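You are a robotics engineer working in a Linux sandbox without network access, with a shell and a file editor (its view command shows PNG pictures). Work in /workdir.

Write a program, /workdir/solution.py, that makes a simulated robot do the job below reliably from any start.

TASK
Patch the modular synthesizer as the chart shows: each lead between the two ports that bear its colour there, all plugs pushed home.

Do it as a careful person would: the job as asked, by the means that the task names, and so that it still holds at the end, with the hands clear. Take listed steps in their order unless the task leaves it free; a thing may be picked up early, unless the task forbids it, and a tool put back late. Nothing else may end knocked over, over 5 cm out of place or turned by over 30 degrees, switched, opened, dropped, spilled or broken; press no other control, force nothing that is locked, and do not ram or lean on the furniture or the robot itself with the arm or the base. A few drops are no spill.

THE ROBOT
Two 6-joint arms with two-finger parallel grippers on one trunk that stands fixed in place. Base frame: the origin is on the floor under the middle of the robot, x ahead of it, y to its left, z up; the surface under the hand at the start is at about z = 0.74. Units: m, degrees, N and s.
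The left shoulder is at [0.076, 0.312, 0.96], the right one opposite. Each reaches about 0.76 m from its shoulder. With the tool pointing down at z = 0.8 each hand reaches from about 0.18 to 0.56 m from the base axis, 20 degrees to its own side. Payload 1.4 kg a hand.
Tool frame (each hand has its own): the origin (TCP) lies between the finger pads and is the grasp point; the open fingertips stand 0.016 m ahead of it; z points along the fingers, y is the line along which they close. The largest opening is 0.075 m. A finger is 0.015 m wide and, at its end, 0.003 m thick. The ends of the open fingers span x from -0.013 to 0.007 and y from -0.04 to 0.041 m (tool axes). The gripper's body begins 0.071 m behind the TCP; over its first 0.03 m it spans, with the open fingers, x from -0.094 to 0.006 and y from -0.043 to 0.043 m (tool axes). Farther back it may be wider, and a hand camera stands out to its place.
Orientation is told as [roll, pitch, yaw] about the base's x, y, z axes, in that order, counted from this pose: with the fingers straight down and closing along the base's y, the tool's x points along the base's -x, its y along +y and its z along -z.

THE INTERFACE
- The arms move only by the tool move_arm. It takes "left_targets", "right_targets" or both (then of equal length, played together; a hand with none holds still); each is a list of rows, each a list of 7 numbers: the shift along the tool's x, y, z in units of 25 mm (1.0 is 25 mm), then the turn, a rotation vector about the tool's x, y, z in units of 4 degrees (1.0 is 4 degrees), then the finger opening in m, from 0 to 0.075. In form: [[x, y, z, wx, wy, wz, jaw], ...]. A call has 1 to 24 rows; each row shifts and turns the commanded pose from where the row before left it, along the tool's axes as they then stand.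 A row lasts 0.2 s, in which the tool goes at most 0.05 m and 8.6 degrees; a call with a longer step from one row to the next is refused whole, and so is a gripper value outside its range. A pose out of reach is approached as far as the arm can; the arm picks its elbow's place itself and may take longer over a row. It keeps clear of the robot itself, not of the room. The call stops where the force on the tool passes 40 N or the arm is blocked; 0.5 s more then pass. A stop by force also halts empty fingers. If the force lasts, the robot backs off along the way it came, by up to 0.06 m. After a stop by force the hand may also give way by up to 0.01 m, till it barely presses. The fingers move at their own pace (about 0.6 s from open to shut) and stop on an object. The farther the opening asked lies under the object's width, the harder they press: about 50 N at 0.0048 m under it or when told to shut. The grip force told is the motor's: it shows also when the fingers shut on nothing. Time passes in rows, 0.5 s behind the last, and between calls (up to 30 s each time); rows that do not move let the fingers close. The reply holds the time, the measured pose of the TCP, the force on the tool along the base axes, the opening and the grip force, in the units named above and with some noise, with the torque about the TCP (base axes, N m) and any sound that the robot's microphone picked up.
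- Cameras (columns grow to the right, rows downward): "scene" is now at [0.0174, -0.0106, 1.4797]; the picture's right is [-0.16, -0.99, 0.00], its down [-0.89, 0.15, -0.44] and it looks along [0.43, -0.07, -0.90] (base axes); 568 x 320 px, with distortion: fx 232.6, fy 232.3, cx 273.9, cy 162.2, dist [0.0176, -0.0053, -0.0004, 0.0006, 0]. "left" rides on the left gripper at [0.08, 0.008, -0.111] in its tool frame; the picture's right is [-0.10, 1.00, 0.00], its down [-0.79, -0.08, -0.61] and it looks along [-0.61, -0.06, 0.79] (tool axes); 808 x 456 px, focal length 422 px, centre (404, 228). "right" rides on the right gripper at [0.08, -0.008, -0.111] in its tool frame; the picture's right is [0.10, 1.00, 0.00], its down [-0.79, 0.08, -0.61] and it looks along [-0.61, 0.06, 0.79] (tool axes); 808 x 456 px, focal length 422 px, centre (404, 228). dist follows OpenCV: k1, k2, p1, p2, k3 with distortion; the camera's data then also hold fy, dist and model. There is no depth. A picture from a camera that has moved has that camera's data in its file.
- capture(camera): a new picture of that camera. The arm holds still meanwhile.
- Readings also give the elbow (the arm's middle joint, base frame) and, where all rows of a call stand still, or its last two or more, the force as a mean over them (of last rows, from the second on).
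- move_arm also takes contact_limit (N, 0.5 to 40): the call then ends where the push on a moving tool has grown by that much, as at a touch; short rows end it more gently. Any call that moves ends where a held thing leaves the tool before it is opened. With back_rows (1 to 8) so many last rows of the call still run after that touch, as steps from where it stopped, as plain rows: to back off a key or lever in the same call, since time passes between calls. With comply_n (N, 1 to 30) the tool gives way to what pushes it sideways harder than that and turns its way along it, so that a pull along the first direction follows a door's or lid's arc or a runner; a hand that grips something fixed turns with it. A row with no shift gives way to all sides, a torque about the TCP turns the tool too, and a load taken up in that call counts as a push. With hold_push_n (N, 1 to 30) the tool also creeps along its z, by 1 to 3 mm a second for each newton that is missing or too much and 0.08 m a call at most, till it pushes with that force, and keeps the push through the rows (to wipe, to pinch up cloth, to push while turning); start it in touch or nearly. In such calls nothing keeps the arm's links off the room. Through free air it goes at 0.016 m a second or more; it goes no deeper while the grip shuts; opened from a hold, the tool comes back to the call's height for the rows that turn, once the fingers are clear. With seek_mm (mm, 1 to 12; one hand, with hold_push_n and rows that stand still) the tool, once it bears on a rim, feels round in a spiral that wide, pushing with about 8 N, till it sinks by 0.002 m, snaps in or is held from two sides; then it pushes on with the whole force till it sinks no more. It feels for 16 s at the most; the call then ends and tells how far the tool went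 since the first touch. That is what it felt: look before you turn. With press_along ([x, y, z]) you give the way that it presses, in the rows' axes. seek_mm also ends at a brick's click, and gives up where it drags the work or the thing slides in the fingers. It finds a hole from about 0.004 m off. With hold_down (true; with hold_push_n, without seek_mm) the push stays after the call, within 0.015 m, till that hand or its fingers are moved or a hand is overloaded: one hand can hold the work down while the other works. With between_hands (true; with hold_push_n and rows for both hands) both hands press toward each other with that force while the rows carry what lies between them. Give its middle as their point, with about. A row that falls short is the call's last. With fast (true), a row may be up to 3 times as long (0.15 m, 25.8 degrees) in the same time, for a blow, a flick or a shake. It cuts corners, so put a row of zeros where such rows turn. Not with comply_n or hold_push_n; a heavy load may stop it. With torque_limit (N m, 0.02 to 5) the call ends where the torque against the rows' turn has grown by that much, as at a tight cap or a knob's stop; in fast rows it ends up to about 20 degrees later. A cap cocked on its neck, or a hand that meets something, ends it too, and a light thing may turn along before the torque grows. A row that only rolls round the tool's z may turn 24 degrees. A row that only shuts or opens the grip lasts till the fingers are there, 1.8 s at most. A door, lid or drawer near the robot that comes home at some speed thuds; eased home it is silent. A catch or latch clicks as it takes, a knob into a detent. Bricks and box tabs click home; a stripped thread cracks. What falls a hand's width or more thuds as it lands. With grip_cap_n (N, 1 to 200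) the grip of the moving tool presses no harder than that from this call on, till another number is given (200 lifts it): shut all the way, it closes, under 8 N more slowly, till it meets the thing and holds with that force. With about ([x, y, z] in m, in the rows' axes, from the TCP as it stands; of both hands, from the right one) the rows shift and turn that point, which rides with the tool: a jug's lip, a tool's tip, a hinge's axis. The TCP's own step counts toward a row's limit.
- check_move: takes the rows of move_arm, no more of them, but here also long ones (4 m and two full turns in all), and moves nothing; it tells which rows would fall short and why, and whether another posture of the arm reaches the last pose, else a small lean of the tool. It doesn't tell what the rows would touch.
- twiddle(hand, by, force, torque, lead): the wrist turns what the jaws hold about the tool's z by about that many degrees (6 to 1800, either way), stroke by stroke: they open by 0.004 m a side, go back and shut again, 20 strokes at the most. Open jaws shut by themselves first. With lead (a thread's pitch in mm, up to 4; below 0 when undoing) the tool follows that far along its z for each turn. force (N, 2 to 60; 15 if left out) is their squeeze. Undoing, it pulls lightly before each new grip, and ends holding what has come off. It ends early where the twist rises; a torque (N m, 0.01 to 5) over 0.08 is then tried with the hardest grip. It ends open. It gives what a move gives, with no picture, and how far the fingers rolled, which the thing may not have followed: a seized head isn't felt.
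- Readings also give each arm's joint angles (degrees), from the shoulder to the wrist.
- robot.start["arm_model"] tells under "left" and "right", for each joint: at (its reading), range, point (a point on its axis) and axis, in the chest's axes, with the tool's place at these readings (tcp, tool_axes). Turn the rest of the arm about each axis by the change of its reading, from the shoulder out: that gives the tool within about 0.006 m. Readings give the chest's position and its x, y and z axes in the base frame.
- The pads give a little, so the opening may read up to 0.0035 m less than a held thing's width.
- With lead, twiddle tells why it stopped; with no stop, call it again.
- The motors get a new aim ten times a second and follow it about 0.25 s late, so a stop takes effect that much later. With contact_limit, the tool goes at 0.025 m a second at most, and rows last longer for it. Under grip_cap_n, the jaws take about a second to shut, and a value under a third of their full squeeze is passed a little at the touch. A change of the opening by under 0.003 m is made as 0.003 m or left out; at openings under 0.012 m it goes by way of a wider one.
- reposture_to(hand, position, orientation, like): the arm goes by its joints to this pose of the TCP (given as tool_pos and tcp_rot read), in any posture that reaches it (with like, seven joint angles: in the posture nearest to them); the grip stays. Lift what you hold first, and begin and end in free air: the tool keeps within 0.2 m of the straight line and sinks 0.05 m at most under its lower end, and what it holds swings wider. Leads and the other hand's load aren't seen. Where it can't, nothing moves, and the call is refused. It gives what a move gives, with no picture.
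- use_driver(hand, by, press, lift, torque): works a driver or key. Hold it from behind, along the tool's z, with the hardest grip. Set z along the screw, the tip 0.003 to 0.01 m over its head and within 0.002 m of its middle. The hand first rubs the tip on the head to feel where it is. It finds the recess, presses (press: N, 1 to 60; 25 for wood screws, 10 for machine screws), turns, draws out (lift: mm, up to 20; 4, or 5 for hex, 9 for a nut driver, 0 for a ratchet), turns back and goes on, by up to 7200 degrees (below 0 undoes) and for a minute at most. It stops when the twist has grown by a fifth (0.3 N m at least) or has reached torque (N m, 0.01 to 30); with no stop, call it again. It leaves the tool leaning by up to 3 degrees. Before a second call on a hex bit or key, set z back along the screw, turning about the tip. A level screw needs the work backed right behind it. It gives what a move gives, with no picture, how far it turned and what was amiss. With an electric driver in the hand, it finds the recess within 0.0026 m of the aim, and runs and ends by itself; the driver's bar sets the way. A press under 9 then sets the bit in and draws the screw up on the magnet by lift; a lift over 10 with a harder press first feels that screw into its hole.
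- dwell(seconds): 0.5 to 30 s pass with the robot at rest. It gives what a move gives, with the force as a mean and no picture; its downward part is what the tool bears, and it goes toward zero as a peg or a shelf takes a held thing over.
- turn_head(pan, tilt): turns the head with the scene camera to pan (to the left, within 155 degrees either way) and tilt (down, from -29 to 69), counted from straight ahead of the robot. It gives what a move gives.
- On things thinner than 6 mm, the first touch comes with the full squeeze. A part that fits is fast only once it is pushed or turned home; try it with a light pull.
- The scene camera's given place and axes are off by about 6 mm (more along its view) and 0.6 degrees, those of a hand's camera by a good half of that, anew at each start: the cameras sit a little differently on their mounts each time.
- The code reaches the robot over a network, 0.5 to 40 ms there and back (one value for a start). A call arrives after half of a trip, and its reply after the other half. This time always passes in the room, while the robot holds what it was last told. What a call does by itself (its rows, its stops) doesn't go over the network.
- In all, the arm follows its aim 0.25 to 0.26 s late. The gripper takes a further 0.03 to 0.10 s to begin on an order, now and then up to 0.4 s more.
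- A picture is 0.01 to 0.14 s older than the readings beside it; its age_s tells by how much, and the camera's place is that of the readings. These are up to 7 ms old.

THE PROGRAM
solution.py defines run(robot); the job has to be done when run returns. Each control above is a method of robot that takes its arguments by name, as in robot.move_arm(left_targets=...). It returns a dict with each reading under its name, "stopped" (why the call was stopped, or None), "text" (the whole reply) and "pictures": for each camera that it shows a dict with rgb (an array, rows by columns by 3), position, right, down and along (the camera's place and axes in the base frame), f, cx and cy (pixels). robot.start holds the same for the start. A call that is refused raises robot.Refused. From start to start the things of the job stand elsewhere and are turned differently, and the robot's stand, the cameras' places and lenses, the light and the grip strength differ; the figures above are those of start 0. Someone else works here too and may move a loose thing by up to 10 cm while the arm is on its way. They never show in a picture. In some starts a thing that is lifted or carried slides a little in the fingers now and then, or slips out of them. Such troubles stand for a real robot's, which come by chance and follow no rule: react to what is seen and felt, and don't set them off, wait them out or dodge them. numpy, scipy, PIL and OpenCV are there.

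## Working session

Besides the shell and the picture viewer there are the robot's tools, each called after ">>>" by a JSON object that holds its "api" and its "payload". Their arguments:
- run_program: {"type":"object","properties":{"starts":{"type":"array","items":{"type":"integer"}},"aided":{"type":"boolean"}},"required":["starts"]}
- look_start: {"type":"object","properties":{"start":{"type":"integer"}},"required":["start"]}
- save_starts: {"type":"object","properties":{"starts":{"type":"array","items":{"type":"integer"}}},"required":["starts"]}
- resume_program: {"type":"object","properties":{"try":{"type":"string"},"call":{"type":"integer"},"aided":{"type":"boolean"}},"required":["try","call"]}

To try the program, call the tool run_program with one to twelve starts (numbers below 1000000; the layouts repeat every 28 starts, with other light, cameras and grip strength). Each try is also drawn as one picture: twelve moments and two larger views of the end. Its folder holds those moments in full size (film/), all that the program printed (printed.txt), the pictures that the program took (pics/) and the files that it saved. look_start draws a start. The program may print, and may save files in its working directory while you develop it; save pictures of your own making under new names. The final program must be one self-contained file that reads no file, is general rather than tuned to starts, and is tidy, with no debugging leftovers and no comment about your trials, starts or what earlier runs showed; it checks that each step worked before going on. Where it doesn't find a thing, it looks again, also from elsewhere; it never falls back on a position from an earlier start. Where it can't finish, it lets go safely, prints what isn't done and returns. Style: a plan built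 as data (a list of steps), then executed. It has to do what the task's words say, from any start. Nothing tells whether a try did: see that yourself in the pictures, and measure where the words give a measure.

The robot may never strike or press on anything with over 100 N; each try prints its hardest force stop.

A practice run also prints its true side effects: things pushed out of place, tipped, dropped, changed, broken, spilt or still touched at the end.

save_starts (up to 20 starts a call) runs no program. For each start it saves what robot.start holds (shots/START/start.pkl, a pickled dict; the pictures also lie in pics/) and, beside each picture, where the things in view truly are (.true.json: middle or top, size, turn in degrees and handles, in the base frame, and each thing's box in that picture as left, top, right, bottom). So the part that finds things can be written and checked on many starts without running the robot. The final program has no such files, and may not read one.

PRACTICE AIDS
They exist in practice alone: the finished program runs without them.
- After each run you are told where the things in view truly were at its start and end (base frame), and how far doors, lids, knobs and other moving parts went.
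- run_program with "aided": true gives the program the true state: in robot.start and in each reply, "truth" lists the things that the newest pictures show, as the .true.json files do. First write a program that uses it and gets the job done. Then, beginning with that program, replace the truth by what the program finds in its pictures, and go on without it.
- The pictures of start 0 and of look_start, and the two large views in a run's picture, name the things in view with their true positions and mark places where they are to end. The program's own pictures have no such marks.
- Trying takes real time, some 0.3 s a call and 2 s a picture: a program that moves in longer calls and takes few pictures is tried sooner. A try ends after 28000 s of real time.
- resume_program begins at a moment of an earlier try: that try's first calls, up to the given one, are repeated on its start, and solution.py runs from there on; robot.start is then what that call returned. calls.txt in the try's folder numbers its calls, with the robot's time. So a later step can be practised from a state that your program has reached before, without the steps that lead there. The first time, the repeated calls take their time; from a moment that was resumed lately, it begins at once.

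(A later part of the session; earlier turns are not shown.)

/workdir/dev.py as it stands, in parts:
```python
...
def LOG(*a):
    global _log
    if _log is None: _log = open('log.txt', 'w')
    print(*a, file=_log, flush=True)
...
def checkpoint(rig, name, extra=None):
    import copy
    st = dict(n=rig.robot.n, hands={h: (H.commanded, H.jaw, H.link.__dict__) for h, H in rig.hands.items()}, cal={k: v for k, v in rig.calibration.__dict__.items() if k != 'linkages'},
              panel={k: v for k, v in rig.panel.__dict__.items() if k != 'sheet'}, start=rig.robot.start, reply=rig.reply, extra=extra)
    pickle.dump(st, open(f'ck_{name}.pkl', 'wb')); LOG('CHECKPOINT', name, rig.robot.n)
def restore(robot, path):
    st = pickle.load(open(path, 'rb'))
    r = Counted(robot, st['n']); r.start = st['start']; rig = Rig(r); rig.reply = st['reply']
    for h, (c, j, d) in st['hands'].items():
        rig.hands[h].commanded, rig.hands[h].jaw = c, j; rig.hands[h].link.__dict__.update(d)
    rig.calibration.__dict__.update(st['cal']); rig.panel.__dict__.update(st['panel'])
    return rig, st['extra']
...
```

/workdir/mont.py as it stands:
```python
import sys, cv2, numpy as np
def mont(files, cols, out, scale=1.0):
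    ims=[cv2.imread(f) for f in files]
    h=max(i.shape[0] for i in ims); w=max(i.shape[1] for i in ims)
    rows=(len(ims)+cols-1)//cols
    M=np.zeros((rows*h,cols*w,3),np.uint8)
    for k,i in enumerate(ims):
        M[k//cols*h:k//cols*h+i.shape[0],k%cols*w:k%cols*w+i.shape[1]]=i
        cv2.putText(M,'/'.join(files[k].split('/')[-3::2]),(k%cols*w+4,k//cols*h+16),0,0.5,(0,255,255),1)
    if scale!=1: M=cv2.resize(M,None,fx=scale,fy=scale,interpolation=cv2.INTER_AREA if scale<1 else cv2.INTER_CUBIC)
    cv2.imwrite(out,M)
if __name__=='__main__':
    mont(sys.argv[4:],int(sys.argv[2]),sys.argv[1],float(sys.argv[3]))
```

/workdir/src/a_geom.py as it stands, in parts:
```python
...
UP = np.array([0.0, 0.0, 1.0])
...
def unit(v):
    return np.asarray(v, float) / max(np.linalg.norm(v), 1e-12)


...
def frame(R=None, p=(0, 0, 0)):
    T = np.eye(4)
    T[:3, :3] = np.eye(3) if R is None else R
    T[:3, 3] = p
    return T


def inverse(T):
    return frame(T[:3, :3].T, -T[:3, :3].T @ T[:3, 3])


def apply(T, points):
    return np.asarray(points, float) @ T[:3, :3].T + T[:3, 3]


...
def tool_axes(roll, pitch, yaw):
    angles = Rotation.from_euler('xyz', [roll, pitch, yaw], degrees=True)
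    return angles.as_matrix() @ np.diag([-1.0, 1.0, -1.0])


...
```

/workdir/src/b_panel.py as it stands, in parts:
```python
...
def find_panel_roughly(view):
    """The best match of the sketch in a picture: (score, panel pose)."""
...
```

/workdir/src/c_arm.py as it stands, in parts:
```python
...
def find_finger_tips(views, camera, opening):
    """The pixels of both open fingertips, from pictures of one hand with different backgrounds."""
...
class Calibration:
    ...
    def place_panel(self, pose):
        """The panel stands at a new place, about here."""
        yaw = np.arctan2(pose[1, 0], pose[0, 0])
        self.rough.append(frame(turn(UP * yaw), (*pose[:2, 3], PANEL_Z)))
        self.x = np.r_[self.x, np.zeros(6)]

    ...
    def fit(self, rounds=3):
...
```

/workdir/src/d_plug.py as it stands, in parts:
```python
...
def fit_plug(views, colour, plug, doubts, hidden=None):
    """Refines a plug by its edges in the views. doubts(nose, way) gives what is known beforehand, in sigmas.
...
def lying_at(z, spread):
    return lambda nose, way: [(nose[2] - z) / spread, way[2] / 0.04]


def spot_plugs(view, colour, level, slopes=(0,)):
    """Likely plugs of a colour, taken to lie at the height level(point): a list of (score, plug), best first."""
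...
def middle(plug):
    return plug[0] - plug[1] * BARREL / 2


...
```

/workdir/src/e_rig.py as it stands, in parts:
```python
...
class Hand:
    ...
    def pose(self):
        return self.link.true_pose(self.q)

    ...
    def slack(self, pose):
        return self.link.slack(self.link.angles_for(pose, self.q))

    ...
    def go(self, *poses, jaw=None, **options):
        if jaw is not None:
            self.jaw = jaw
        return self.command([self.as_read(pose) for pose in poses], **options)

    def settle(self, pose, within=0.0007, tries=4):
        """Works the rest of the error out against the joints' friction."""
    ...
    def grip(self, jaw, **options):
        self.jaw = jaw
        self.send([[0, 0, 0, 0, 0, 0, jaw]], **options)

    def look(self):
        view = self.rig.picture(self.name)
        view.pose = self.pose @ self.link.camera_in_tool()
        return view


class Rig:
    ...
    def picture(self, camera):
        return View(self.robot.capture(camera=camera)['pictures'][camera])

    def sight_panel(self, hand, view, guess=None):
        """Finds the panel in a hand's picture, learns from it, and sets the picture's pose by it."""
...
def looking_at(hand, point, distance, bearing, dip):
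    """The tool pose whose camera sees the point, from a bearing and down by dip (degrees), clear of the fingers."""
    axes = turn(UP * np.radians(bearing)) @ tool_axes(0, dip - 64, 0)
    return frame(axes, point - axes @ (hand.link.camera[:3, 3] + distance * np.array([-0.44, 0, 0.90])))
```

```bash
cd /workdir && cat src/c_arm.py src/d_plug.py
```

```text
# ---------------------------------------------------------------- the arms' true geometry

FINGER_TIP = np.array([0.006, 0.0013, 0.016])      # the corner that the camera sees, beyond half the opening
LINK_MASSES = (1.0, 1.0, 0.45, 0.4, 0.9)
SAG_PER_NM = np.radians([0, 0.05, 0.05, 0.3, 0.6, 0])


class Linkage:
    """One arm's joints. The true angles differ from the read ones by offsets and by sag."""

    def __init__(self, start, hand):
        model = start['arm_model'][hand]
        chest = frame(np.array(start['chest axes']).T, start['chest position'])
        self.used = [i for i, axis in enumerate(model['axis']) if np.linalg.norm(axis) > 0.5]
        self.rest = np.radians(model['at'])[self.used]
        self.limits = np.radians(model['range'])[self.used]
        self.pivots = apply(chest, np.array(model['point'])[self.used])
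        self.axes = np.array([unit(chest[:3, :3] @ model['axis'][i]) for i in self.used])
        axes = Rotation.from_matrix(np.array(model['tool_axes']).T).as_matrix()
        self.tool = chest @ frame(axes, model['tcp'])
        self.camera = inverse(tool_pose(start, hand)) @ View(start['pictures'][hand]).told
        self.offsets, self.mount, self.base = np.zeros((3, 6))

    def seat(self):
        """How the whole arm truly stands off its told place."""
        return frame(p=self.pivots[0]) @ nudge(self.base) @ frame(p=-self.pivots[0])

    def chain(self, q, seat=np.eye(4)):
        R, t, pivots, axes = seat[:3, :3], seat[:3, 3], [], []
        for pivot, axis, angle in zip(self.pivots, self.axes, q - self.rest):
            pivots.append(R @ pivot + t)
            axes.append(R @ axis)
            R = R @ turn(axis * angle)
            t = pivots[-1] - R @ pivot
        return frame(R, t) @ self.tool, np.array(pivots), np.array(axes)

    def sag(self, q):
        tool, pivots, axes = self.chain(q)
        centres = np.array([(pivots[1] + pivots[2]) / 2, (pivots[2] + pivots[3]) / 2, pivots[3], pivots[4],
                            apply(tool, (-0.04, 0, -0.1))])
        weights = np.outer(LINK_MASSES, -9.8 * UP)
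        borne = np.array([2, 3, 3, 4, 6])[None] > np.arange(6)[:, None]
        moments = np.cross(centres[None] - pivots[:, None], weights[None]) * borne[..., None]
        return SAG_PER_NM * np.einsum('jmk,jk->j', moments, axes)

    def solve(self, pose, q):
        """Joint angles near q for a tool pose, whether or not they are in range; None if there are none."""
        for _ in range(40):
            tool, pivots, axes = self.chain(q)
            error = np.r_[pose[:3, 3] - tool[:3, 3], 0.2 * rotvec(pose[:3, :3] @ tool[:3, :3].T)]
            if np.abs(error).max() < 2e-5:
                return q
            J = np.vstack([np.cross(axes, tool[:3, 3] - pivots).T, 0.2 * axes.T])
            step = np.linalg.solve(J.T @ J + 1e-6 * np.eye(6), J.T @ error)
            q = np.clip(q + step * min(1, 0.5 / np.abs(step).max()), self.limits[:, 0] - 0.5, self.limits[:, 1] + 0.5)
        return None

    def angles_for(self, true_pose, q):
        """The angles that are read when the tool truly has this pose."""
        q = self.solve(inverse(self.seat()) @ true_pose, q)
        return None if q is None else q - self.offsets - self.sag(q)

    def true_pose(self, q):
        return self.chain(q + self.offsets + self.sag(q), self.seat())[0]

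    def camera_in_tool(self):
        return self.camera @ nudge(self.mount)

    def slack(self, q):
        """Degrees left to the nearest joint limit."""
        if q is None:
            return -90.0
        return np.degrees(np.minimum(q - self.limits[:, 0], self.limits[:, 1] - q).min())


def find_finger_tips(views, camera, opening):
    """The pixels of both open fingertips, from pictures of one hand with different backgrounds."""
    lightest = np.max([v.rgb.max(2) / np.percentile(v.gray, 80) for v in views], 0).astype(np.float32)
    tips = []
    for side in (-1, 1):
        corner = (FINGER_TIP + (0, opening / 2, 0)) * (1, side, 1)
        expected = views[0].pixels(apply(inverse(camera), corner))
        grid = np.stack(np.meshgrid(np.arange(-32, 32, 0.25), np.arange(-30, 55, 0.25)), -1) + expected
        patch = sample(lightest, grid)
        dark = (patch < (np.percentile(patch[-60:], 15) + np.percentile(patch[:60], 30)) / 2).astype(np.uint8)
        _, labels = cv2.connectedComponents(dark)
        finger = labels == np.bincount(labels[-1], weights=dark[-1]).argmax()
        top = np.flatnonzero(finger.sum(1) >= 8)[0]
        cap = np.flatnonzero(finger[top + 10])
        if top < 4 or not 8 < len(cap) < 60:
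            return None
        tips.append((corner, np.array([grid[0, cap, 0].mean(), grid[top, 0, 1]])))
    return tips


def twist_columns(points, pivots, axes):
    """How points move per radian about each axis: shape (points, 3, axes)."""
    return np.cross(axes[None], points[:, None] - pivots[None]).transpose(0, 2, 1)


def motion_columns(points, pose):
    """How points move with a small shift and turn along the axes of a pose: shape (points, 3, 6)."""
    shifts = np.broadcast_to(pose[:3, :3], (len(points), 3, 3))
    return np.concatenate([shifts, twist_columns(points, np.tile(pose[:3, 3], (3, 1)), pose[:3, :3].T)], 2)


class Calibration:
    """Fits the arms' joint offsets, seats and camera mounts, and the panel's pose, to all sightings of the panel."""
    ARM_SPREAD = np.r_[np.radians([0.4, 0.4, 0.4, 3, 3, 3]), [0.003] * 3, np.radians([0.3] * 3),
                       [0.002] * 3, np.radians([0.6] * 3)]
    PANEL_SPREAD = np.r_[0.008, 0.008, 0.0005, np.radians([0.1, 0.1, 2])]

    def __init__(self, linkages):
        self.linkages = linkages
        self.sightings, self.tips = [], {hand: [] for hand in HANDS}
        self.rough, self.x = [], np.zeros(36)

    def place_panel(self, pose):
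        """The panel stands at a new place, about here."""
        yaw = np.arctan2(pose[1, 0], pose[0, 0])
        self.rough.append(frame(turn(UP * yaw), (*pose[:2, 3], PANEL_Z)))
        self.x = np.r_[self.x, np.zeros(6)]

    def panel(self, k=-1):
        return self.rough[k] @ nudge(self.x[36:].reshape(-1, 6)[k])

    def add(self, hand, q, in_camera, places):
        values, vectors = np.linalg.eigh(np.cov(places[:, :2].T))
        spokes = np.c_[(vectors * np.sqrt(2 * np.abs(values))).T, [0, 0]]
        points = places.mean(0) + np.vstack([spokes, -spokes])
        self.sightings.append((hand, q + self.linkages[hand].sag(q), len(self.rough) - 1,
                               points, apply(in_camera, points)))

    def equations(self):
        """Weighted linear equations (A, b) for a correction of all unknowns."""
        for hand, q, k, points, seen in self.sightings:
            link, first = self.linkages[hand], 18 * HANDS.index(hand)
            tool, pivots, axes = link.chain(q + link.offsets, link.seat())
            camera = tool @ link.camera_in_tool()
            seen, due = apply(camera, seen), apply(self.panel(k), points)
            A = np.zeros((len(points), 3, len(self.x)))
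            A[..., first:first + 18] = np.concatenate([twist_columns(seen, pivots, axes), motion_columns(seen, camera),
                                                       motion_columns(seen, frame(p=link.pivots[0]))], 2)
            A[..., 36 + 6 * k:42 + 6 * k] = -motion_columns(due, self.panel(k))
            scale = np.hypot(0.001, np.std(due - seen))
            yield A.reshape(-1, len(self.x)) / scale, (due - seen).ravel() / scale
        for hand, tips in self.tips.items():
            camera, first = self.linkages[hand].camera_in_tool(), 18 * HANDS.index(hand) + 6
            for corner, ray in tips:
                local = apply(inverse(camera), corner)
                across = np.c_[np.eye(2), -ray] / 0.0002
                A = np.zeros((2, len(self.x)))
                A[:, first:first + 6] = across @ motion_columns(local[None], frame())[0]
                yield A, across @ local

    def fit(self, rounds=3):
        weights = 1 / np.r_[self.ARM_SPREAD, self.ARM_SPREAD, np.tile(self.PANEL_SPREAD, len(self.rough))]
        for _ in range(rounds):
            As, bs = zip((np.diag(weights), -self.x * weights), *self.equations())
            A = np.vstack(As)
            self.x = self.x + np.linalg.solve(A.T @ A, A.T @ np.concatenate(bs))
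            for hand, own in zip(HANDS, self.x[:36].reshape(2, 3, 6)):
                link = self.linkages[hand]
                link.offsets, link.mount, link.base = own


# ---------------------------------------------------------------- plugs in pictures
# A plug is a pair (nose, way): the middle of the barrel's front face and the unit vector toward the pin's tip.

PIN, BARREL, BOOT, RADIUS = 0.014, 0.024, 0.012, 0.0055

# Hues are (log red/green, log green/blue) beside neutral grey.
LEAD_HUES = {'red': (0.80, 0.07), 'orange': (0.50, 0.66), 'yellow': (0.17, 1.02), 'green': (-0.45, 0.44),
             'blue': (-0.29, -0.35), 'purple': (0.27, -0.46), 'white': (0.03, 0.05)}
OTHER_HUES = {'grey': (0.0, 0.0), 'wood': (0.21, 0.38), 'shaded wood': (0.27, 0.48), 'cheek': (0.38, 0.22),
              'oscillator': (0.10, 0.47), 'filter': (-0.11, -0.05), 'envelope': (-0.07, 0.17),
              'amplifier': (0.16, 0.10), 'cloth': (-0.55, 0.05)}


def hues(rgb):
    logs = np.log(np.asarray(rgb, np.float32) + 4)
    return logs[..., :2] - logs[..., 1:]


def likeness(view, colour):
    """How much each pixel looks like a lead of this colour, from 0 to 1."""
    if colour not in view.maps:
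        rgb = cv2.GaussianBlur(view.rgb.astype(np.float32), (0, 0), 0.7)
        hue, light = hues(rgb) - view.cast, rgb.max(2) / view.white
        known = {**LEAD_HUES, **OTHER_HUES}
        own = known.pop(colour)
        if colour == 'white':
            del known['grey']

        def distance(h):
            return np.hypot(hue[..., 0] - np.float32(h[0]), hue[..., 1] - np.float32(h[1]))

        near, rival = distance(own), np.min([distance(h) for h in known.values()], 0)
        like = np.clip(0.5 + 1.5 * (rival - near) / (rival + near + 0.03), 0, 1)
        low, high = (0.70, 0.85) if colour == 'white' else (0.12, 0.22)
        view.maps[colour] = (like * np.clip((light - low) / (high - low), 0, 1)).astype(np.float32)
    return view.maps[colour]


def radius_at(s):
    """The plug's radius, s metres ahead of its nose."""
    return np.interp(s, [-BARREL - BOOT, -BARREL - 1e-5, -BARREL], [0.0028, 0.004, RADIUS])


PROBES = np.array([(s, k * radius_at(s), 1.0) for s in np.arange(-0.034, -0.001, 0.0035) for k in (-0.65, 0, 0.65)]
                  + [(s, k * (radius_at(s) + 0.002), -1.3) for s in np.arange(-0.0355, 0, 0.0035) for k in (-1, 1)]
                  + [(s, k * 0.004, -2.0) for s in (0.0035, 0.007) for k in (-1, 0, 1)])


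def plug_scores(view, colour, noses, ways, hidden=None):
    """How well plugs at these poses agree with the picture, from -1 to 1."""
    across = np.cross(ways, noses - view.pose[:3, 3])
    across /= np.linalg.norm(across, axis=-1, keepdims=True)
    points = noses[:, None] + PROBES[:, :1] * ways[:, None] + PROBES[:, 1:2] * across[:, None]
    uv = view.project(points)
    seen = view.inside(uv) if hidden is None else view.inside(uv) & ~hidden(view, points)
    like = sample(likeness(view, colour), uv)
    inner, outer = seen * np.maximum(PROBES[:, 2], 0), seen * np.maximum(-PROBES[:, 2], 0)
    return (like * inner).sum(1) / (inner.sum(1) + 2) - (like * outer).sum(1) / (outer.sum(1) + 1)


def outline(eye, nose, way):
    """Points of the plug's outline as seen from eye, their outward directions, and their places along the plug."""
    across = unit(np.cross(way, nose - eye))
    toward = np.cross(way, across)
    toward *= -np.sign(toward @ (nose - eye))
    ahead = np.sign(way @ (nose - eye)) * toward
    s = np.repeat(np.r_[np.arange(-0.0015, -0.023, -0.002), np.arange(-0.027, -0.0355, -0.002)], 2)
    sides = np.tile([1, -1], len(s) // 2)[:, None] * across
    rim = np.array([np.cos(a) * ahead + np.sin(a) * across for a in np.radians([-54, -45, -36, -27, 27, 36, 45, 54])])
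    offsets = np.vstack([sides * radius_at(s)[:, None], rim * RADIUS])
    return offsets, np.vstack([sides, np.tile(way, (len(rim), 1))]), np.r_[s, np.zeros(len(rim))]


def find_edges(view, colour, nose, way, reach, hidden):
    """Edges of the plug's colour near its expected outline: (offsets, places along, pixels, normals)."""
    offsets, outward, s = outline(view.pose[:3, 3], nose, way)
    points = nose + s[:, None] * way + offsets
    uv = view.project(points)
    normals = view.project(points + 0.001 * outward) - uv
    normals /= np.linalg.norm(normals, axis=1, keepdims=True)
    scale = view.f[0] / np.linalg.norm(nose - view.pose[:3, 3])
    span = int(2 * max(2.5, reach * scale)) + 5
    steps = np.arange(-span, span + 1) * 0.5
    line = uv[:, None] + steps[:, None] * normals[:, None]
    like = sample(likeness(view, colour), line)
    rgb = sample(view.rgb, line).astype(np.float32)
    change = np.linalg.norm(rgb[:, 6:-2] - rgb[:, 2:-6], axis=2)
    drop = like[:, :-8] - like[:, 8:]
    merit = np.maximum(drop, 0) * np.sqrt(change) * np.exp(-0.5 * (steps[4:-4] / (0.6 * span)) ** 2)
    rows, best = np.arange(len(uv)), merit.argmax(1)
    window = np.clip(best[:, None] + np.arange(-2, 3), 0, merit.shape[1] - 1)
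    weights = (merit[rows[:, None], window] + 1e-6) ** 2
    found = (steps[4:-4][window] * weights).sum(1) / weights.sum(1)
    good = (drop[rows, best] > 0.35) & view.inside(uv, 4)
    if hidden is not None:
        good &= ~hidden(view, points)
    return offsets[good], s[good], (uv + found[:, None] * normals)[good], normals[good]


def fit_plug(views, colour, plug, doubts, hidden=None):
    """Refines a plug by its edges in the views. doubts(nose, way) gives what is known beforehand, in sigmas.
    Returns the plug and, for each view, the number of edge points that bear it out."""
    nose, way = plug
    for reach in (0.003, 0.002, 0.001, 0.001):
        edges = [find_edges(view, colour, nose, way, reach, hidden) for view in views]
        tilts = np.linalg.svd(way[None])[2][1:]

        def moved(x):
            new_way = unit(way + x[3:] @ tilts)
            return nose + x[:3] + (new_way - way) * BARREL / 2, new_way

        def edge_misses(x):
            n, w = moved(x)
            return [((view.project(n + s[:, None] * w + offsets) - uv) * normals).sum(1)
                    for view, (offsets, s, uv, normals) in zip(views, edges)]

        def misses(x):
            pixels = np.concatenate(edge_misses(x)) / 0.7
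            robust = np.sign(pixels) * np.sqrt(np.log1p(pixels ** 2))
            return np.r_[robust * (0.5 if reach < 0.002 else 1.0), doubts(*moved(x)), x[:3] / 0.02, x[3:] / 0.5]

        x = least_squares(misses, np.zeros(5), x_scale=[0.001] * 3 + [0.05] * 2, max_nfev=12).x
        support = [int((np.abs(m) < 1.2).sum()) for m in edge_misses(x)]
        nose, way = moved(x)
    return (nose, way), support


def lying_at(z, spread):
    return lambda nose, way: [(nose[2] - z) / spread, way[2] / 0.04]


def spot_plugs(view, colour, level, slopes=(0,)):
    """Likely plugs of a colour, taken to lie at the height level(point): a list of (score, plug), best first."""
    thickness = cv2.distanceTransform((likeness(view, colour) > 0.5).astype(np.uint8), cv2.DIST_L2, 5)
    headings, tilts, shifts = (a.ravel() for a in np.meshgrid(np.radians(np.arange(0, 360, 7.5)), np.radians(slopes),
                                                              np.arange(0.004, 0.0221, 0.002)))
    ways = np.c_[np.cos(headings) * np.cos(tilts), np.sin(headings) * np.cos(tilts), np.sin(tilts)]
    found = []
    for _ in range(40):
        _, depth, _, uv = cv2.minMaxLoc(thickness)
        if depth < 2.5:
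            break
        point = view.on_level(uv, level(view.on_level(uv, PANEL_Z)))
        local = apply(inverse(view.pose), point)
        expected = view.f[0] * RADIUS / max(local[2], 0.05)
        cv2.circle(thickness, uv, int(max(depth * 1.5, 3)), 0, -1)
        if local[2] < 0.05 or not 0.5 < depth / expected < 1.7:
            continue
        noses = point + shifts[:, None] * ways
        scores = plug_scores(view, colour, noses, ways)
        best = scores.argmax()
        if scores[best] > 0.45:
            found.append((scores[best], (noses[best], ways[best])))
    distinct = []
    for score, plug in sorted(found, key=lambda item: -item[0]):
        if all(np.linalg.norm(middle(plug) - middle(other)) > 0.012 for _, other in distinct):
            distinct.append((score, plug))
    return distinct


def middle(plug):
    return plug[0] - plug[1] * BARREL / 2


def tip_of(plug):
    return plug[0] + plug[1] * PIN


def carried(T, plug):
    return apply(T, plug[0]), T[:3, :3] @ plug[1]
```

```bash
cd /workdir && cat src/e_rig.py dev.py mk.sh exp1.py last.py
```

```text
# ---------------------------------------------------------------- moving and looking

OPEN = 0.075


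class Trouble(Exception):
    """A step did not work."""


class Hand:
    """One arm, moved and read in true poses."""

    def __init__(self, rig, name):
        self.rig, self.name = rig, name
        self.side = 1 if name == 'left' else -1
        self.link = Linkage(rig.robot.start, name)
        self.commanded = tool_pose(rig.reply, name)
        self.jaw = min(rig.reply[name + '_gripper_width'], OPEN)

    def read(self, what):
        return self.rig.reply[f'{self.name}_{what}']

    @property
    def q(self):
        rounded = np.radians(self.read('joint angles'))[self.link.used]
        q = self.link.solve(tool_pose(self.rig.reply, self.name), rounded)
        return rounded if q is None else q

    @property
    def pose(self):
        return self.link.true_pose(self.q)

    @property
    def width(self):
        return self.read('gripper_width')

    def slack(self, pose):
        return self.link.slack(self.link.angles_for(pose, self.q))

    def as_read(self, pose):
        q = self.link.angles_for(pose, self.q)
        if self.link.slack(q) < 0:
            raise Trouble(f'a pose is out of the {self.name} arm\'s reach')
        return self.link.chain(q)[0]

    def rows_through(self, goals, step, spin):
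        rows, here = [], self.commanded
        for goal in goals:
            distance, angle = gap(here, goal)
            n = max(1, int(np.ceil(max(distance / step, angle / spin))))
            shift, twist = (goal[:3, 3] - here[:3, 3]) / n, rotvec(here[:3, :3].T @ goal[:3, :3]) / n
            for k in range(n):
                axes = here[:3, :3] @ turn(twist * k)
                rows.append([float(v) for v in (*axes.T @ shift / 0.025, *np.degrees(twist) / 4, self.jaw)])
            here = goal
        return rows

    def send(self, rows, **options):
        return self.rig.call('move_arm', **{self.name + '_targets': rows}, **options)

    def command(self, goals, step=0.03, spin=7.0, **options):
        """Moves the commanded pose through goals. Tells whether the way was free."""
        rows = self.rows_through(goals, step, spin)
        for first in range(0, len(rows), 24):
            if self.send(rows[first:first + 24], **options)['stopped']:
                self.resync()
                return False
        self.commanded = goals[-1]
        distance, angle = gap(self.commanded, tool_pose(self.rig.reply, self.name))
        if distance > 0.012 or angle > 4:
            self.resync()
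            return False
        return True

    def resync(self):
        self.commanded = tool_pose(self.rig.reply, self.name)

    def go(self, *poses, jaw=None, **options):
        if jaw is not None:
            self.jaw = jaw
        return self.command([self.as_read(pose) for pose in poses], **options)

    def settle(self, pose, within=0.0007, tries=4):
        """Works the rest of the error out against the joints' friction."""
        goal = self.as_read(pose)
        for _ in range(tries):
            now = tool_pose(self.rig.reply, self.name)
            error = goal[:3, 3] - now[:3, 3]
            LOG('   settle', np.round(error * 1000, 1), round(gap(goal, now)[1], 2))
            if np.linalg.norm(error) < within:
                break
            self.command([frame(self.commanded[:3, :3], self.commanded[:3, 3] + error)])

    def grip(self, jaw, **options):
        self.jaw = jaw
        self.send([[0, 0, 0, 0, 0, 0, jaw]], **options)

    def look(self):
        view = self.rig.picture(self.name)
        view.pose = self.pose @ self.link.camera_in_tool()
        return view


class Rig:
    """The robot, with what it has learnt about itself and about the panel."""

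    def __init__(self, robot):
        self.robot, self.reply = robot, robot.start
        self.hands = {name: Hand(self, name) for name in HANDS}
        self.calibration = Calibration({name: hand.link for name, hand in self.hands.items()})
        self.panel = Panel()

    def call(self, control, **arguments):
        self.reply = getattr(self.robot, control)(**arguments)
        return self.reply

    def picture(self, camera):
        return View(self.robot.capture(camera=camera)['pictures'][camera])

    def sight_panel(self, hand, view, guess=None):
        """Finds the panel in a hand's picture, learns from it, and sets the picture's pose by it."""
        guess = self.calibration.panel() if guess is None else guess
        found = self.panel.locate(view, inverse(view.pose) @ guess, (0.014, 0.006, 0.003))
        if found is None:
            return False
        in_camera, places, _ = found
        if not self.panel.learnt:
            self.panel.learn(view, in_camera)
        self.calibration.add(hand.name, hand.q, in_camera, places)
        self.calibration.fit()
        view.pose = self.calibration.panel() @ inverse(in_camera)
        LOG('   panel', hand.name, len(places), np.round(gap(view.pose @ inverse(hand.link.camera_in_tool()), hand.pose) * np.array([1000, 1]), 1))
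        return True


def looking_at(hand, point, distance, bearing, dip):
    """The tool pose whose camera sees the point, from a bearing and down by dip (degrees), clear of the fingers."""
    axes = turn(UP * np.radians(bearing)) @ tool_axes(0, dip - 64, 0)
    return frame(axes, point - axes @ (hand.link.camera[:3, 3] + distance * np.array([-0.44, 0, 0.90])))
import pickle, time, os
_log = None
def LOG(*a):
    global _log
    if _log is None: _log = open('log.txt', 'w')
    print(*a, file=_log, flush=True)
class Counted:
    def __init__(self, robot, n=0): self._r = robot; self.n = n; self.start = robot.start; self.Refused = robot.Refused
    def __getattr__(self, k):
        f = getattr(self._r, k)
        def g(**kw):
            r = f(**kw); self.n += 1
            if k == 'capture':
                LOG(f'#{self.n} capture', kw['camera'], 'file', getattr(self._r, '_n', None))
            elif 'time' in r:
                h = 'left' if 'left_targets' in kw else 'right'
                extra = [l for l in r['text'].split('\n') if not l.startswith(('left', 'right', 'chest', 'head', 'time'))]
                LOG(f'#{self.n} {k} {h} t={r["time"]}', len(kw.get(h + '_targets', [])), {a: b for a, b in kw.items() if 'targets' not in a} or '', r[h + '_tool_pos'], 'F', r[h + '_ft_force'], 'w', r[h + '_gripper_width'], r[h + '_gripper_force'], r['stopped'] or '', extra or '')
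            return r
        return g
def checkpoint(rig, name, extra=None):
    import copy
    st = dict(n=rig.robot.n, hands={h: (H.commanded, H.jaw, H.link.__dict__) for h, H in rig.hands.items()}, cal={k: v for k, v in rig.calibration.__dict__.items() if k != 'linkages'},
              panel={k: v for k, v in rig.panel.__dict__.items() if k != 'sheet'}, start=rig.robot.start, reply=rig.reply, extra=extra)
    pickle.dump(st, open(f'ck_{name}.pkl', 'wb')); LOG('CHECKPOINT', name, rig.robot.n)
def restore(robot, path):
    st = pickle.load(open(path, 'rb'))
    r = Counted(robot, st['n']); r.start = st['start']; rig = Rig(r); rig.reply = st['reply']
    for h, (c, j, d) in st['hands'].items():
        rig.hands[h].commanded, rig.hands[h].jaw = c, j; rig.hands[h].link.__dict__.update(d)
    rig.calibration.__dict__.update(st['cal']); rig.panel.__dict__.update(st['panel'])
    return rig, st['extra']
def draw_plug(view, plug, im=None, col=(255, 0, 255), S=1):
    im = view.rgb.copy() if im is None else im
    off, _, s = outline(view.pose[:3, 3], *plug)
    for uv in view.project(np.vstack([plug[0] + s[:, None] * plug[1] + off, tip_of(plug)])):
        if np.all(np.abs(uv) < 5000): cv2.circle(im, tuple(np.round((uv + .5) * S - .5).astype(int).tolist()), 1, col, -1)
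    return im
#!/bin/bash
cat src/*.py dev.py "$@" > solution.py

def survey(rig):
    L, R = rig.hands['left'], rig.hands['right']
    for H in (L, R): H.go(frame(tool_axes(0, 0, 0), (0.25, 0.45 * H.side, 1.02)))
    sc, P = find_panel_roughly(rig.picture('scene')); rig.calibration.place_panel(P)
    for H in (R, L):
        views = []
        for k, (y, d, b, dip) in enumerate([(0, .28, 0, 56), (-.05, .22, -35, 55), (0.06, .2, -80, 62), (0, .24, -10, 42), (.05, .22, 20, 60)]):
            H.go(looking_at(H, apply(P, (0.03, y * H.side, 0)), d, b * H.side, dip))
            v = H.look(); views.append(v)
            rig.sight_panel(H, v, find_panel_roughly(v)[1] if k == 0 else None)
        tips = find_finger_tips(views, H.link.camera, H.width); LOG(tips)
        rig.calibration.tips[H.name] = [(c, (uv - v.c) / v.f) for c, uv in tips]; rig.calibration.fit()
        H.go(frame(tool_axes(0, 0, 0), (0.27, 0.35 * H.side, 1.0)))

def red_plugs(v, z=0.7545):
    sh = Sheet(0.2, 0.55, 0.1, 0.4, 0.0005)
    im, seen = sh.draw(v, v.rgb, inverse(v.pose) @ frame(p=(0, 0, z))); im = im.astype(float)
    m = ((im[..., 0] > 2.3 * im[..., 1]) & (im[..., 1] < 1.5 * im[..., 2]) & (im[..., 0] > 80) & seen).astype(np.uint8)
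    o = cv2.morphologyEx(m, cv2.MORPH_OPEN, cv2.getStructuringElement(cv2.MORPH_ELLIPSE, (18, 18)))
    n, lab = cv2.connectedComponents(o); out = []
    for k in range(1, n):
        pts = sh.points[lab == k]; c = pts.mean(0); d = np.linalg.eigh(np.cov(pts.T))[1][:, 2]
        near = sh.points[(m > 0) & (np.linalg.norm(sh.points - c, axis=2) < 0.028)].mean(0)
        out.append((np.r_[c[:2], z], d * np.sign(d @ (c - near))))
    LOG(out); return out

def pick_pose(c, d, theta, along=0.0):
    t = np.radians(90 - theta)
    z = -UP * np.cos(t) + d * np.sin(t); x = d * np.cos(t) + UP * np.sin(t)
    Rm = np.c_[x, np.cross(z, x), z]
    return frame(Rm, c + d * along - Rm @ np.array([-0.001, 0, 0.0125]))

def lifted(T, h): return frame(p=UP * h) @ T

def run(robot):
    rig = Rig(Counted(robot)); survey(rig); checkpoint(rig, 'survey')
    L, R = rig.hands['left'], rig.hands['right']
    L.go(looking_at(L, np.array([0.32, 0.26, 0.754]), 0.25, 0, 70))
    c, d = red_plugs(L.look())[0]
    LOG('slack', [(th, L.slack(pick_pose(c, d, th))) for th in (90, 70, 60, 55, 50)])
    T = pick_pose(c, d, 58, -0.004)
    L.go(lifted(T, 0.12), jaw=0.03); L.go(lifted(T, 0.03))
    c, d = min(red_plugs(L.look()), key=lambda p: np.linalg.norm(p[0] - c))
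    T = pick_pose(c, d, 58, -0.004)
    L.go(lifted(T, 0.015)); L.settle(lifted(T, 0.015)); L.look()
    R.go(looking_at(R, np.array([0.32, 0.26, 0.8]), 0.45, 85, 30)); R.look()
    checkpoint(rig, 'over', (c, d, T))
    L.go(lifted(T, -0.004), step=0.002, contact_limit=6); LOG('down', (inverse(T) @ L.pose)[:3, 3], L.pose[2, 3] - T[2, 3]); L.look(); R.look()
    L.grip(0.0); L.look()
    for h in (0.03, 0.08, 0.15):
        L.go(lifted(T, h), step=0.015); L.look(); R.look()
    rig.picture('scene')
    checkpoint(rig, 'lifted', (c, d, T))
import sys,glob
from mont import mont
run=sys.argv[1]; fs=sorted(glob.glob(f'runs/{run}/pics/*.png'),key=lambda f:int(f.split('/')[-1].split('_')[0]))
sel=sys.argv[2]
fs=eval(f'fs[{sel}]') if ':' in sel else [f for f in fs if int(f.split('/')[-1].split('_')[0]) in eval(f'[{sel}]')]
mont(fs,int(sys.argv[3]),'view/a.png',float(sys.argv[4]))
```

```bash
cd /workdir && ls runs runs/008_start0 runs/008_start0/pics && cat runs/008_start0/log.txt | tail -30 | cut -c1-250 && python last.py 008_start0 -1: 1 1.0
```

```text
runs:
002_start1
004_start0
005_start0
006_start0
006_start1
006_start2
007_start0
008_start0

runs/008_start0:
calls.txt
ck_survey.pkl
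film
film.png
log.txt
pics
printed.txt
solution.py

runs/008_start0/pics:
000_left.json
000_left.png
000_right.json
000_right.png
000_scene.json
000_scene.png
003_scene.json
003_scene.png
005_right.json
005_right.png
008_right.json
008_right.png
010_right.json
010_right.png
013_right.json
013_right.png
015_right.json
015_right.png
019_left.json
019_left.png
021_left.json
021_left.png
023_left.json
023_left.png
026_left.json
026_left.png
028_left.json
028_left.png
032_left.json
032_left.png
   panel right 38 [0.4 0.2]
#10 move_arm right t=15.7 11  [0.2892, -0.0011, 0.8733] F [1.8, 2.4, 0.1] w 0.075 0.0  
#11 capture right file 12
   panel right 39 [0.7 0.1]
#12 move_arm right t=17.5 5  [0.334, -0.0318, 0.8754] F [-4.1, -3.6, -1.1] w 0.075 0.0  
#13 capture right file 14
   panel right 37 [0.5 0.5]
[(array([ 0.006 , -0.0388,  0.016 ]), array([288.70638196, 162.04807235])), (array([0.006 , 0.0388, 0.016 ]), array([510.59107464, 181.55035147]))]
#14 move_arm right t=20.7 12  [0.2747, -0.3437, 0.9991] F [-2.0, 0.7, -1.2] w 0.075 0.0  
#15 move_arm left t=24.4 16  [0.2975, -0.0143, 0.9253] F [-3.2, 3.5, -0.5] w 0.075 0.1  
#16 capture left file 17
   panel left 47 [3.2 1.3]
#17 move_arm left t=26.8 6  [0.3243, -0.0528, 0.8782] F [-3.7, 4.0, -0.7] w 0.075 0.1  
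#18 capture left file 19
   panel left 24 [1.7 1. ]
#19 move_arm left t=28.9 7  [0.3555, 0.0522, 0.8598] F [-1.3, 1.1, -0.8] w 0.075 0.1  
#20 capture left file 21
   panel left 29 [1.6 1. ]
#21 move_arm left t=32.0 11  [0.2949, -0.0133, 0.8835] F [1.7, -1.4, 0.6] w 0.075 0.0  
#22 capture left file 23
   panel left 39 [1.2 0.1]
#23 move_arm left t=33.7 5  [0.3503, 0.0165, 0.8781] F [-4.1, 3.3, 0.2] w 0.075 0.1  
#24 capture left file 25
   panel left 28 [0.8 0.5]
[(array([ 0.006 , -0.0388,  0.016 ]), array([294.47329214, 174.5376334 ])), (array([0.006 , 0.0388, 0.016 ]), array([520.34752229, 154.28316196]))]
#25 move_arm left t=37.2 13  [0.284, 0.3516, 0.9962] F [0.3, -0.5, -1.6] w 0.075 0.0  
CHECKPOINT survey 25
#26 move_arm left t=39.0 6  [0.314, 0.2481, 0.8675] F [-2.6, 0.5, 0.7] w 0.075 0.0  
#27 capture left file 28
[]
```

View /workdir/view/a.png

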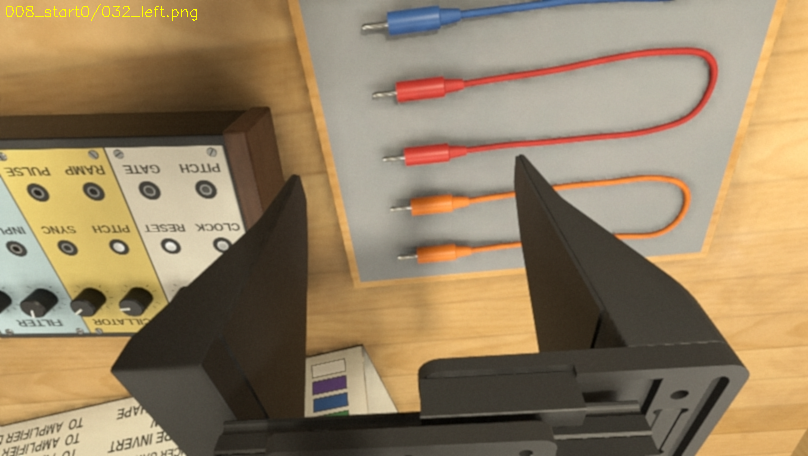

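```bash
cd /workdir && cat > common.py <<'EOF'

def survey(rig):
    L, R = rig.hands['left'], rig.hands['right']
    for H in (L, R): H.go(frame(tool_axes(0, 0, 0), (0.25, 0.45 * H.side, 1.02)))
    sc, P = find_panel_roughly(rig.picture('scene')); rig.calibration.place_panel(P)
    for H in (R, L):
        views = []
        for k, (y, d, b, dip) in enumerate([(0, .28, 0, 56), (-.05, .22, -35, 55), (0.06, .2, -80, 62), (0, .24, -10, 42), (.05, .22, 20, 60)]):
            H.go(looking_at(H, apply(P, (0.03, y * H.side, 0)), d, b * H.side, dip))
            v = H.look(); views.append(v)
            rig.sight_panel(H, v, find_panel_roughly(v)[1] if k == 0 else None)
        tips = find_finger_tips(views, H.link.camera, H.width); LOG(tips)
        rig.calibration.tips[H.name] = [(c, (uv - v.c) / v.f) for c, uv in tips]; rig.calibration.fit()
        H.go(frame(tool_axes(0, 0, 0), (0.27, 0.35 * H.side, 1.0)))

def plugs_in(v, colour, z=0.7545):
    out = []
    for sc, p in spot_plugs(v, colour, lambda p: z):
        p, sup = fit_plug([v], colour, p, lying_at(z, 0.001))
        LOG('   plug', round(sc, 2), sup, np.round(middle(p), 4), np.round(p[1], 3))
        if sc > 0.7 and sup[0] > 25: out.append(p)
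    return out

def pick_pose(c, d, theta, along=0.0):
    t = np.radians(90 - theta)
    z = -UP * np.cos(t) + d * np.sin(t); x = d * np.cos(t) + UP * np.sin(t)
    Rm = np.c_[x, np.cross(z, x), z]
    return frame(Rm, c + d * along - Rm @ np.array([-0.001, 0, 0.0125]))

def lifted(T, h): return frame(p=UP * h) @ T
EOF
cat > exp1.py <<'EOF'

def run(robot):
    rig, _ = restore(robot, '/workdir/runs/008_start0/ck_survey.pkl')
    L, R = rig.hands['left'], rig.hands['right']
    L.go(looking_at(L, np.array([0.32, 0.26, 0.754]), 0.25, 0, 70))
    p = max(plugs_in(L.look(), 'red'), key=lambda p: p[0][0]); c, d = middle(p), unit(p[1] * (1, 1, 0))
    LOG('slack', [(th, L.slack(pick_pose(c, d, th))) for th in (90, 70, 60, 55, 50)])
    T = pick_pose(c, d, 58, -0.004)
    L.go(lifted(T, 0.12), jaw=0.03); L.go(lifted(T, 0.03))
    p = min(plugs_in(L.look(), 'red'), key=lambda p: np.linalg.norm(middle(p) - c)); c, d = middle(p), unit(p[1] * (1, 1, 0))
    T = pick_pose(c, d, 58, -0.004)
    L.go(lifted(T, 0.015)); L.settle(lifted(T, 0.015)); plugs_in(L.look(), 'red')
    R.go(looking_at(R, np.array([0.32, 0.26, 0.8]), 0.45, 85, 30)); R.look()
    checkpoint(rig, 'over', (c, d, T))
    L.go(lifted(T, -0.004), step=0.002, contact_limit=6); LOG('down', (inverse(T) @ L.pose)[:3, 3], L.pose[2, 3] - T[2, 3]); L.look(); R.look()
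    L.grip(0.0); L.look()
    for h in (0.03, 0.08, 0.15):
        L.go(lifted(T, h), step=0.015); L.look(); R.look()
    rig.picture('scene')
    checkpoint(rig, 'lifted', (c, d, T))
EOF
./mk.sh common.py exp1.py
```

```text
(no output)
```

>>> {"api": "resume_program", "payload": {"try": "008_start0", "call": 25}}

```text
start 0: the program ran to its end; ended at 56 s after 24 calls; force stops 0; side effects: red patch b is still touched; picture: runs/009_start0/film.png
truly, at the start (base frame, m): red patch lead middle [0.325, 0.353, 0.751]; red plug middle [0.306, 0.256, 0.754], turned 31.0 degrees; red plug middle [0.344, 0.256, 0.754], turned 89.0 degrees; orange patch lead middle [0.398, 0.353, 0.751]; orange plug middle [0.378, 0.256, 0.754], turned 38.0 degrees; orange plug middle [0.416, 0.256, 0.754], turned 161.0 degrees; yellow patch lead middle [0.36, -0.352, 0.751]; yellow plug middle [0.34, -0.256, 0.754], turned 92.0 degrees; yellow plug middle [0.378, -0.256, 0.754], turned 144.0 degrees; green patch lead middle [0.43, -0.352, 0.751]; green plug middle [0.41, -0.255, 0.754], turned 165.0 degrees; green plug middle [0.448, -0.255, 0.754], turned 21.0 degrees; blue patch lead middle [0.254, 0.353, 0.751]; blue plug middle [0.234, 0.256, 0.754], turned 37.0 degrees; blue plug middle [0.272, 0.256, 0.754], turned 50.0 degrees; purple patch lead middle [0.22, -0.353, 0.751]
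truly, at the end (base frame, m): red patch lead middle [0.334, 0.345, 0.827]; red plug middle [0.302, 0.254, 0.757], turned -173.0 degrees; red plug middle [0.346, 0.259, 0.899], turned -66.0 degrees; orange patch lead middle [0.398, 0.353, 0.751]; orange plug middle [0.378, 0.256, 0.754], turned 121.0 degrees; orange plug middle [0.416, 0.256, 0.754], turned 166.0 degrees; yellow patch lead middle [0.36, -0.352, 0.751]; yellow plug middle [0.34, -0.256, 0.754], turned 92.0 degrees; yellow plug middle [0.378, -0.256, 0.754], turned 144.0 degrees; green patch lead middle [0.43, -0.352, 0.751]; green plug middle [0.41, -0.255, 0.754], turned 165.0 degrees; green plug middle [0.448, -0.255, 0.754], turned 21.0 degrees; blue patch lead middle [0.254, 0.353, 0.751]; blue plug middle [0.234, 0.256, 0.754], turned 117.0 degrees; blue plug middle [0.272, 0.256, 0.754], turned 114.0 degrees; purple patch lead middle [0.22, -0.353, 0.751]
```

```bash
cd /workdir && cat runs/009_start0/log.txt | cut -c1-250; ls runs/009_start0/pics; python last.py 009_start0 -12: 3 0.6
```

```text
#26 move_arm left t=39.2 6  [0.3145, 0.2479, 0.8678] F [0.0, 0.8, 0.4] w 0.075 0.1  
#27 capture left file 3
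   plug 0.93 [40] [0.2949 0.2592 0.7543] [ 0.01  -1.     0.003]
   plug 0.92 [40] [0.3328 0.2595 0.7543] [ 0.006 -1.     0.003]
   plug 0.56 [20] [0.3344 0.2751 0.7545] [0.183 0.983 0.001]
slack [(90, np.float64(27.80560009374472)), (70, np.float64(40.77495822750983)), (60, np.float64(46.50425563796364)), (55, np.float64(48.644533515217326)), (50, np.float64(51.12117252948516))]
#28 move_arm left t=42.9 14  [0.3393, 0.2696, 0.8801] F [2.2, 0.6, -0.2] w 0.03 0.1  
#29 move_arm left t=44.2 4  [0.3393, 0.2701, 0.7906] F [0.1, 0.4, 1.7] w 0.03 0.0  
#30 capture left file 6
   plug 0.94 [40] [0.3332 0.262  0.7542] [ 0.011 -1.     0.005]
   plug 0.91 [37] [0.2951 0.2615 0.7541] [ 0.014 -1.     0.006]
   plug 0.71 [18] [0.2951 0.2671 0.7543] [-0.068  0.998  0.003]
   plug 0.7 [19] [0.334  0.2737 0.7544] [0.138 0.99  0.001]
#31 move_arm left t=45.2 1  [0.3398, 0.2718, 0.7753] F [-0.5, 0.0, 1.8] w 0.03 0.0  
   settle [ 0.3  0.2 -0.3] 0.67
#32 capture left file 8
   plug 0.94 [37] [0.2955 0.2619 0.7543] [ 0.015 -1.     0.003]
   plug 0.92 [40] [0.3334 0.2623 0.7542] [ 0.006 -1.     0.004]
   plug 0.81 [17] [0.2947 0.2721 0.7544] [-0.155  0.988  0.001]
   plug 0.7 [18] [0.3345 0.276  0.7544] [0.145 0.989 0.001]
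#33 move_arm right t=48.7 13  [0.2929, -0.0002, 0.9795] F [-1.7, -2.2, -0.5] w 0.075 0.0  
#34 capture right file 10
CHECKPOINT over 34
#35 move_arm left t=51.3 10 {'contact_limit': 6} [0.3391, 0.27, 0.7638] F [2.8, 1.2, -1.2] w 0.03 0.1 stopped in row 10 (left hand): the force on the tool changed by as much as was asked; the commanded pose now lies on the row's line, as far along as
down [ 0.00364199  0.00088013 -0.00230336] 0.003883322899914332
#36 capture left file 12
#37 capture right file 13
#38 move_arm left t=52.3 1  [0.3393, 0.2705, 0.7637] F [1.0, 1.8, -0.6] w 0.0095 49.8  
#39 capture left file 15
#40 move_arm left t=53.2 2  [0.3403, 0.2732, 0.7887] F [0.2, 0.0, -2.9] w 0.0095 49.9  
#41 capture left file 17
#42 capture right file 18
#43 move_arm left t=54.6 4  [0.3415, 0.2729, 0.8393] F [0.8, 0.1, -1.9] w 0.0095 49.8  
#44 capture left file 20
#45 capture right file 21
#46 move_arm left t=56.2 5  [0.3424, 0.2718, 0.9091] F [0.2, 0.0, -2.1] w 0.0095 49.5  
#47 capture left file 23
#48 capture right file 24
#49 capture scene file 25
CHECKPOINT lifted 49
033_left.json
033_left.png
037_left.json
037_left.png
039_left.json
039_left.png
042_right.json
042_right.png
044_left.json
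044_left.png
045_right.json
045_right.png
047_left.json
047_left.png
049_left.json
049_left.png
050_right.json
050_right.png
053_left.json
053_left.png
054_right.json
054_right.png
056_left.json
056_left.png
057_right.json
057_right.png
058_scene.json
058_scene.png
```

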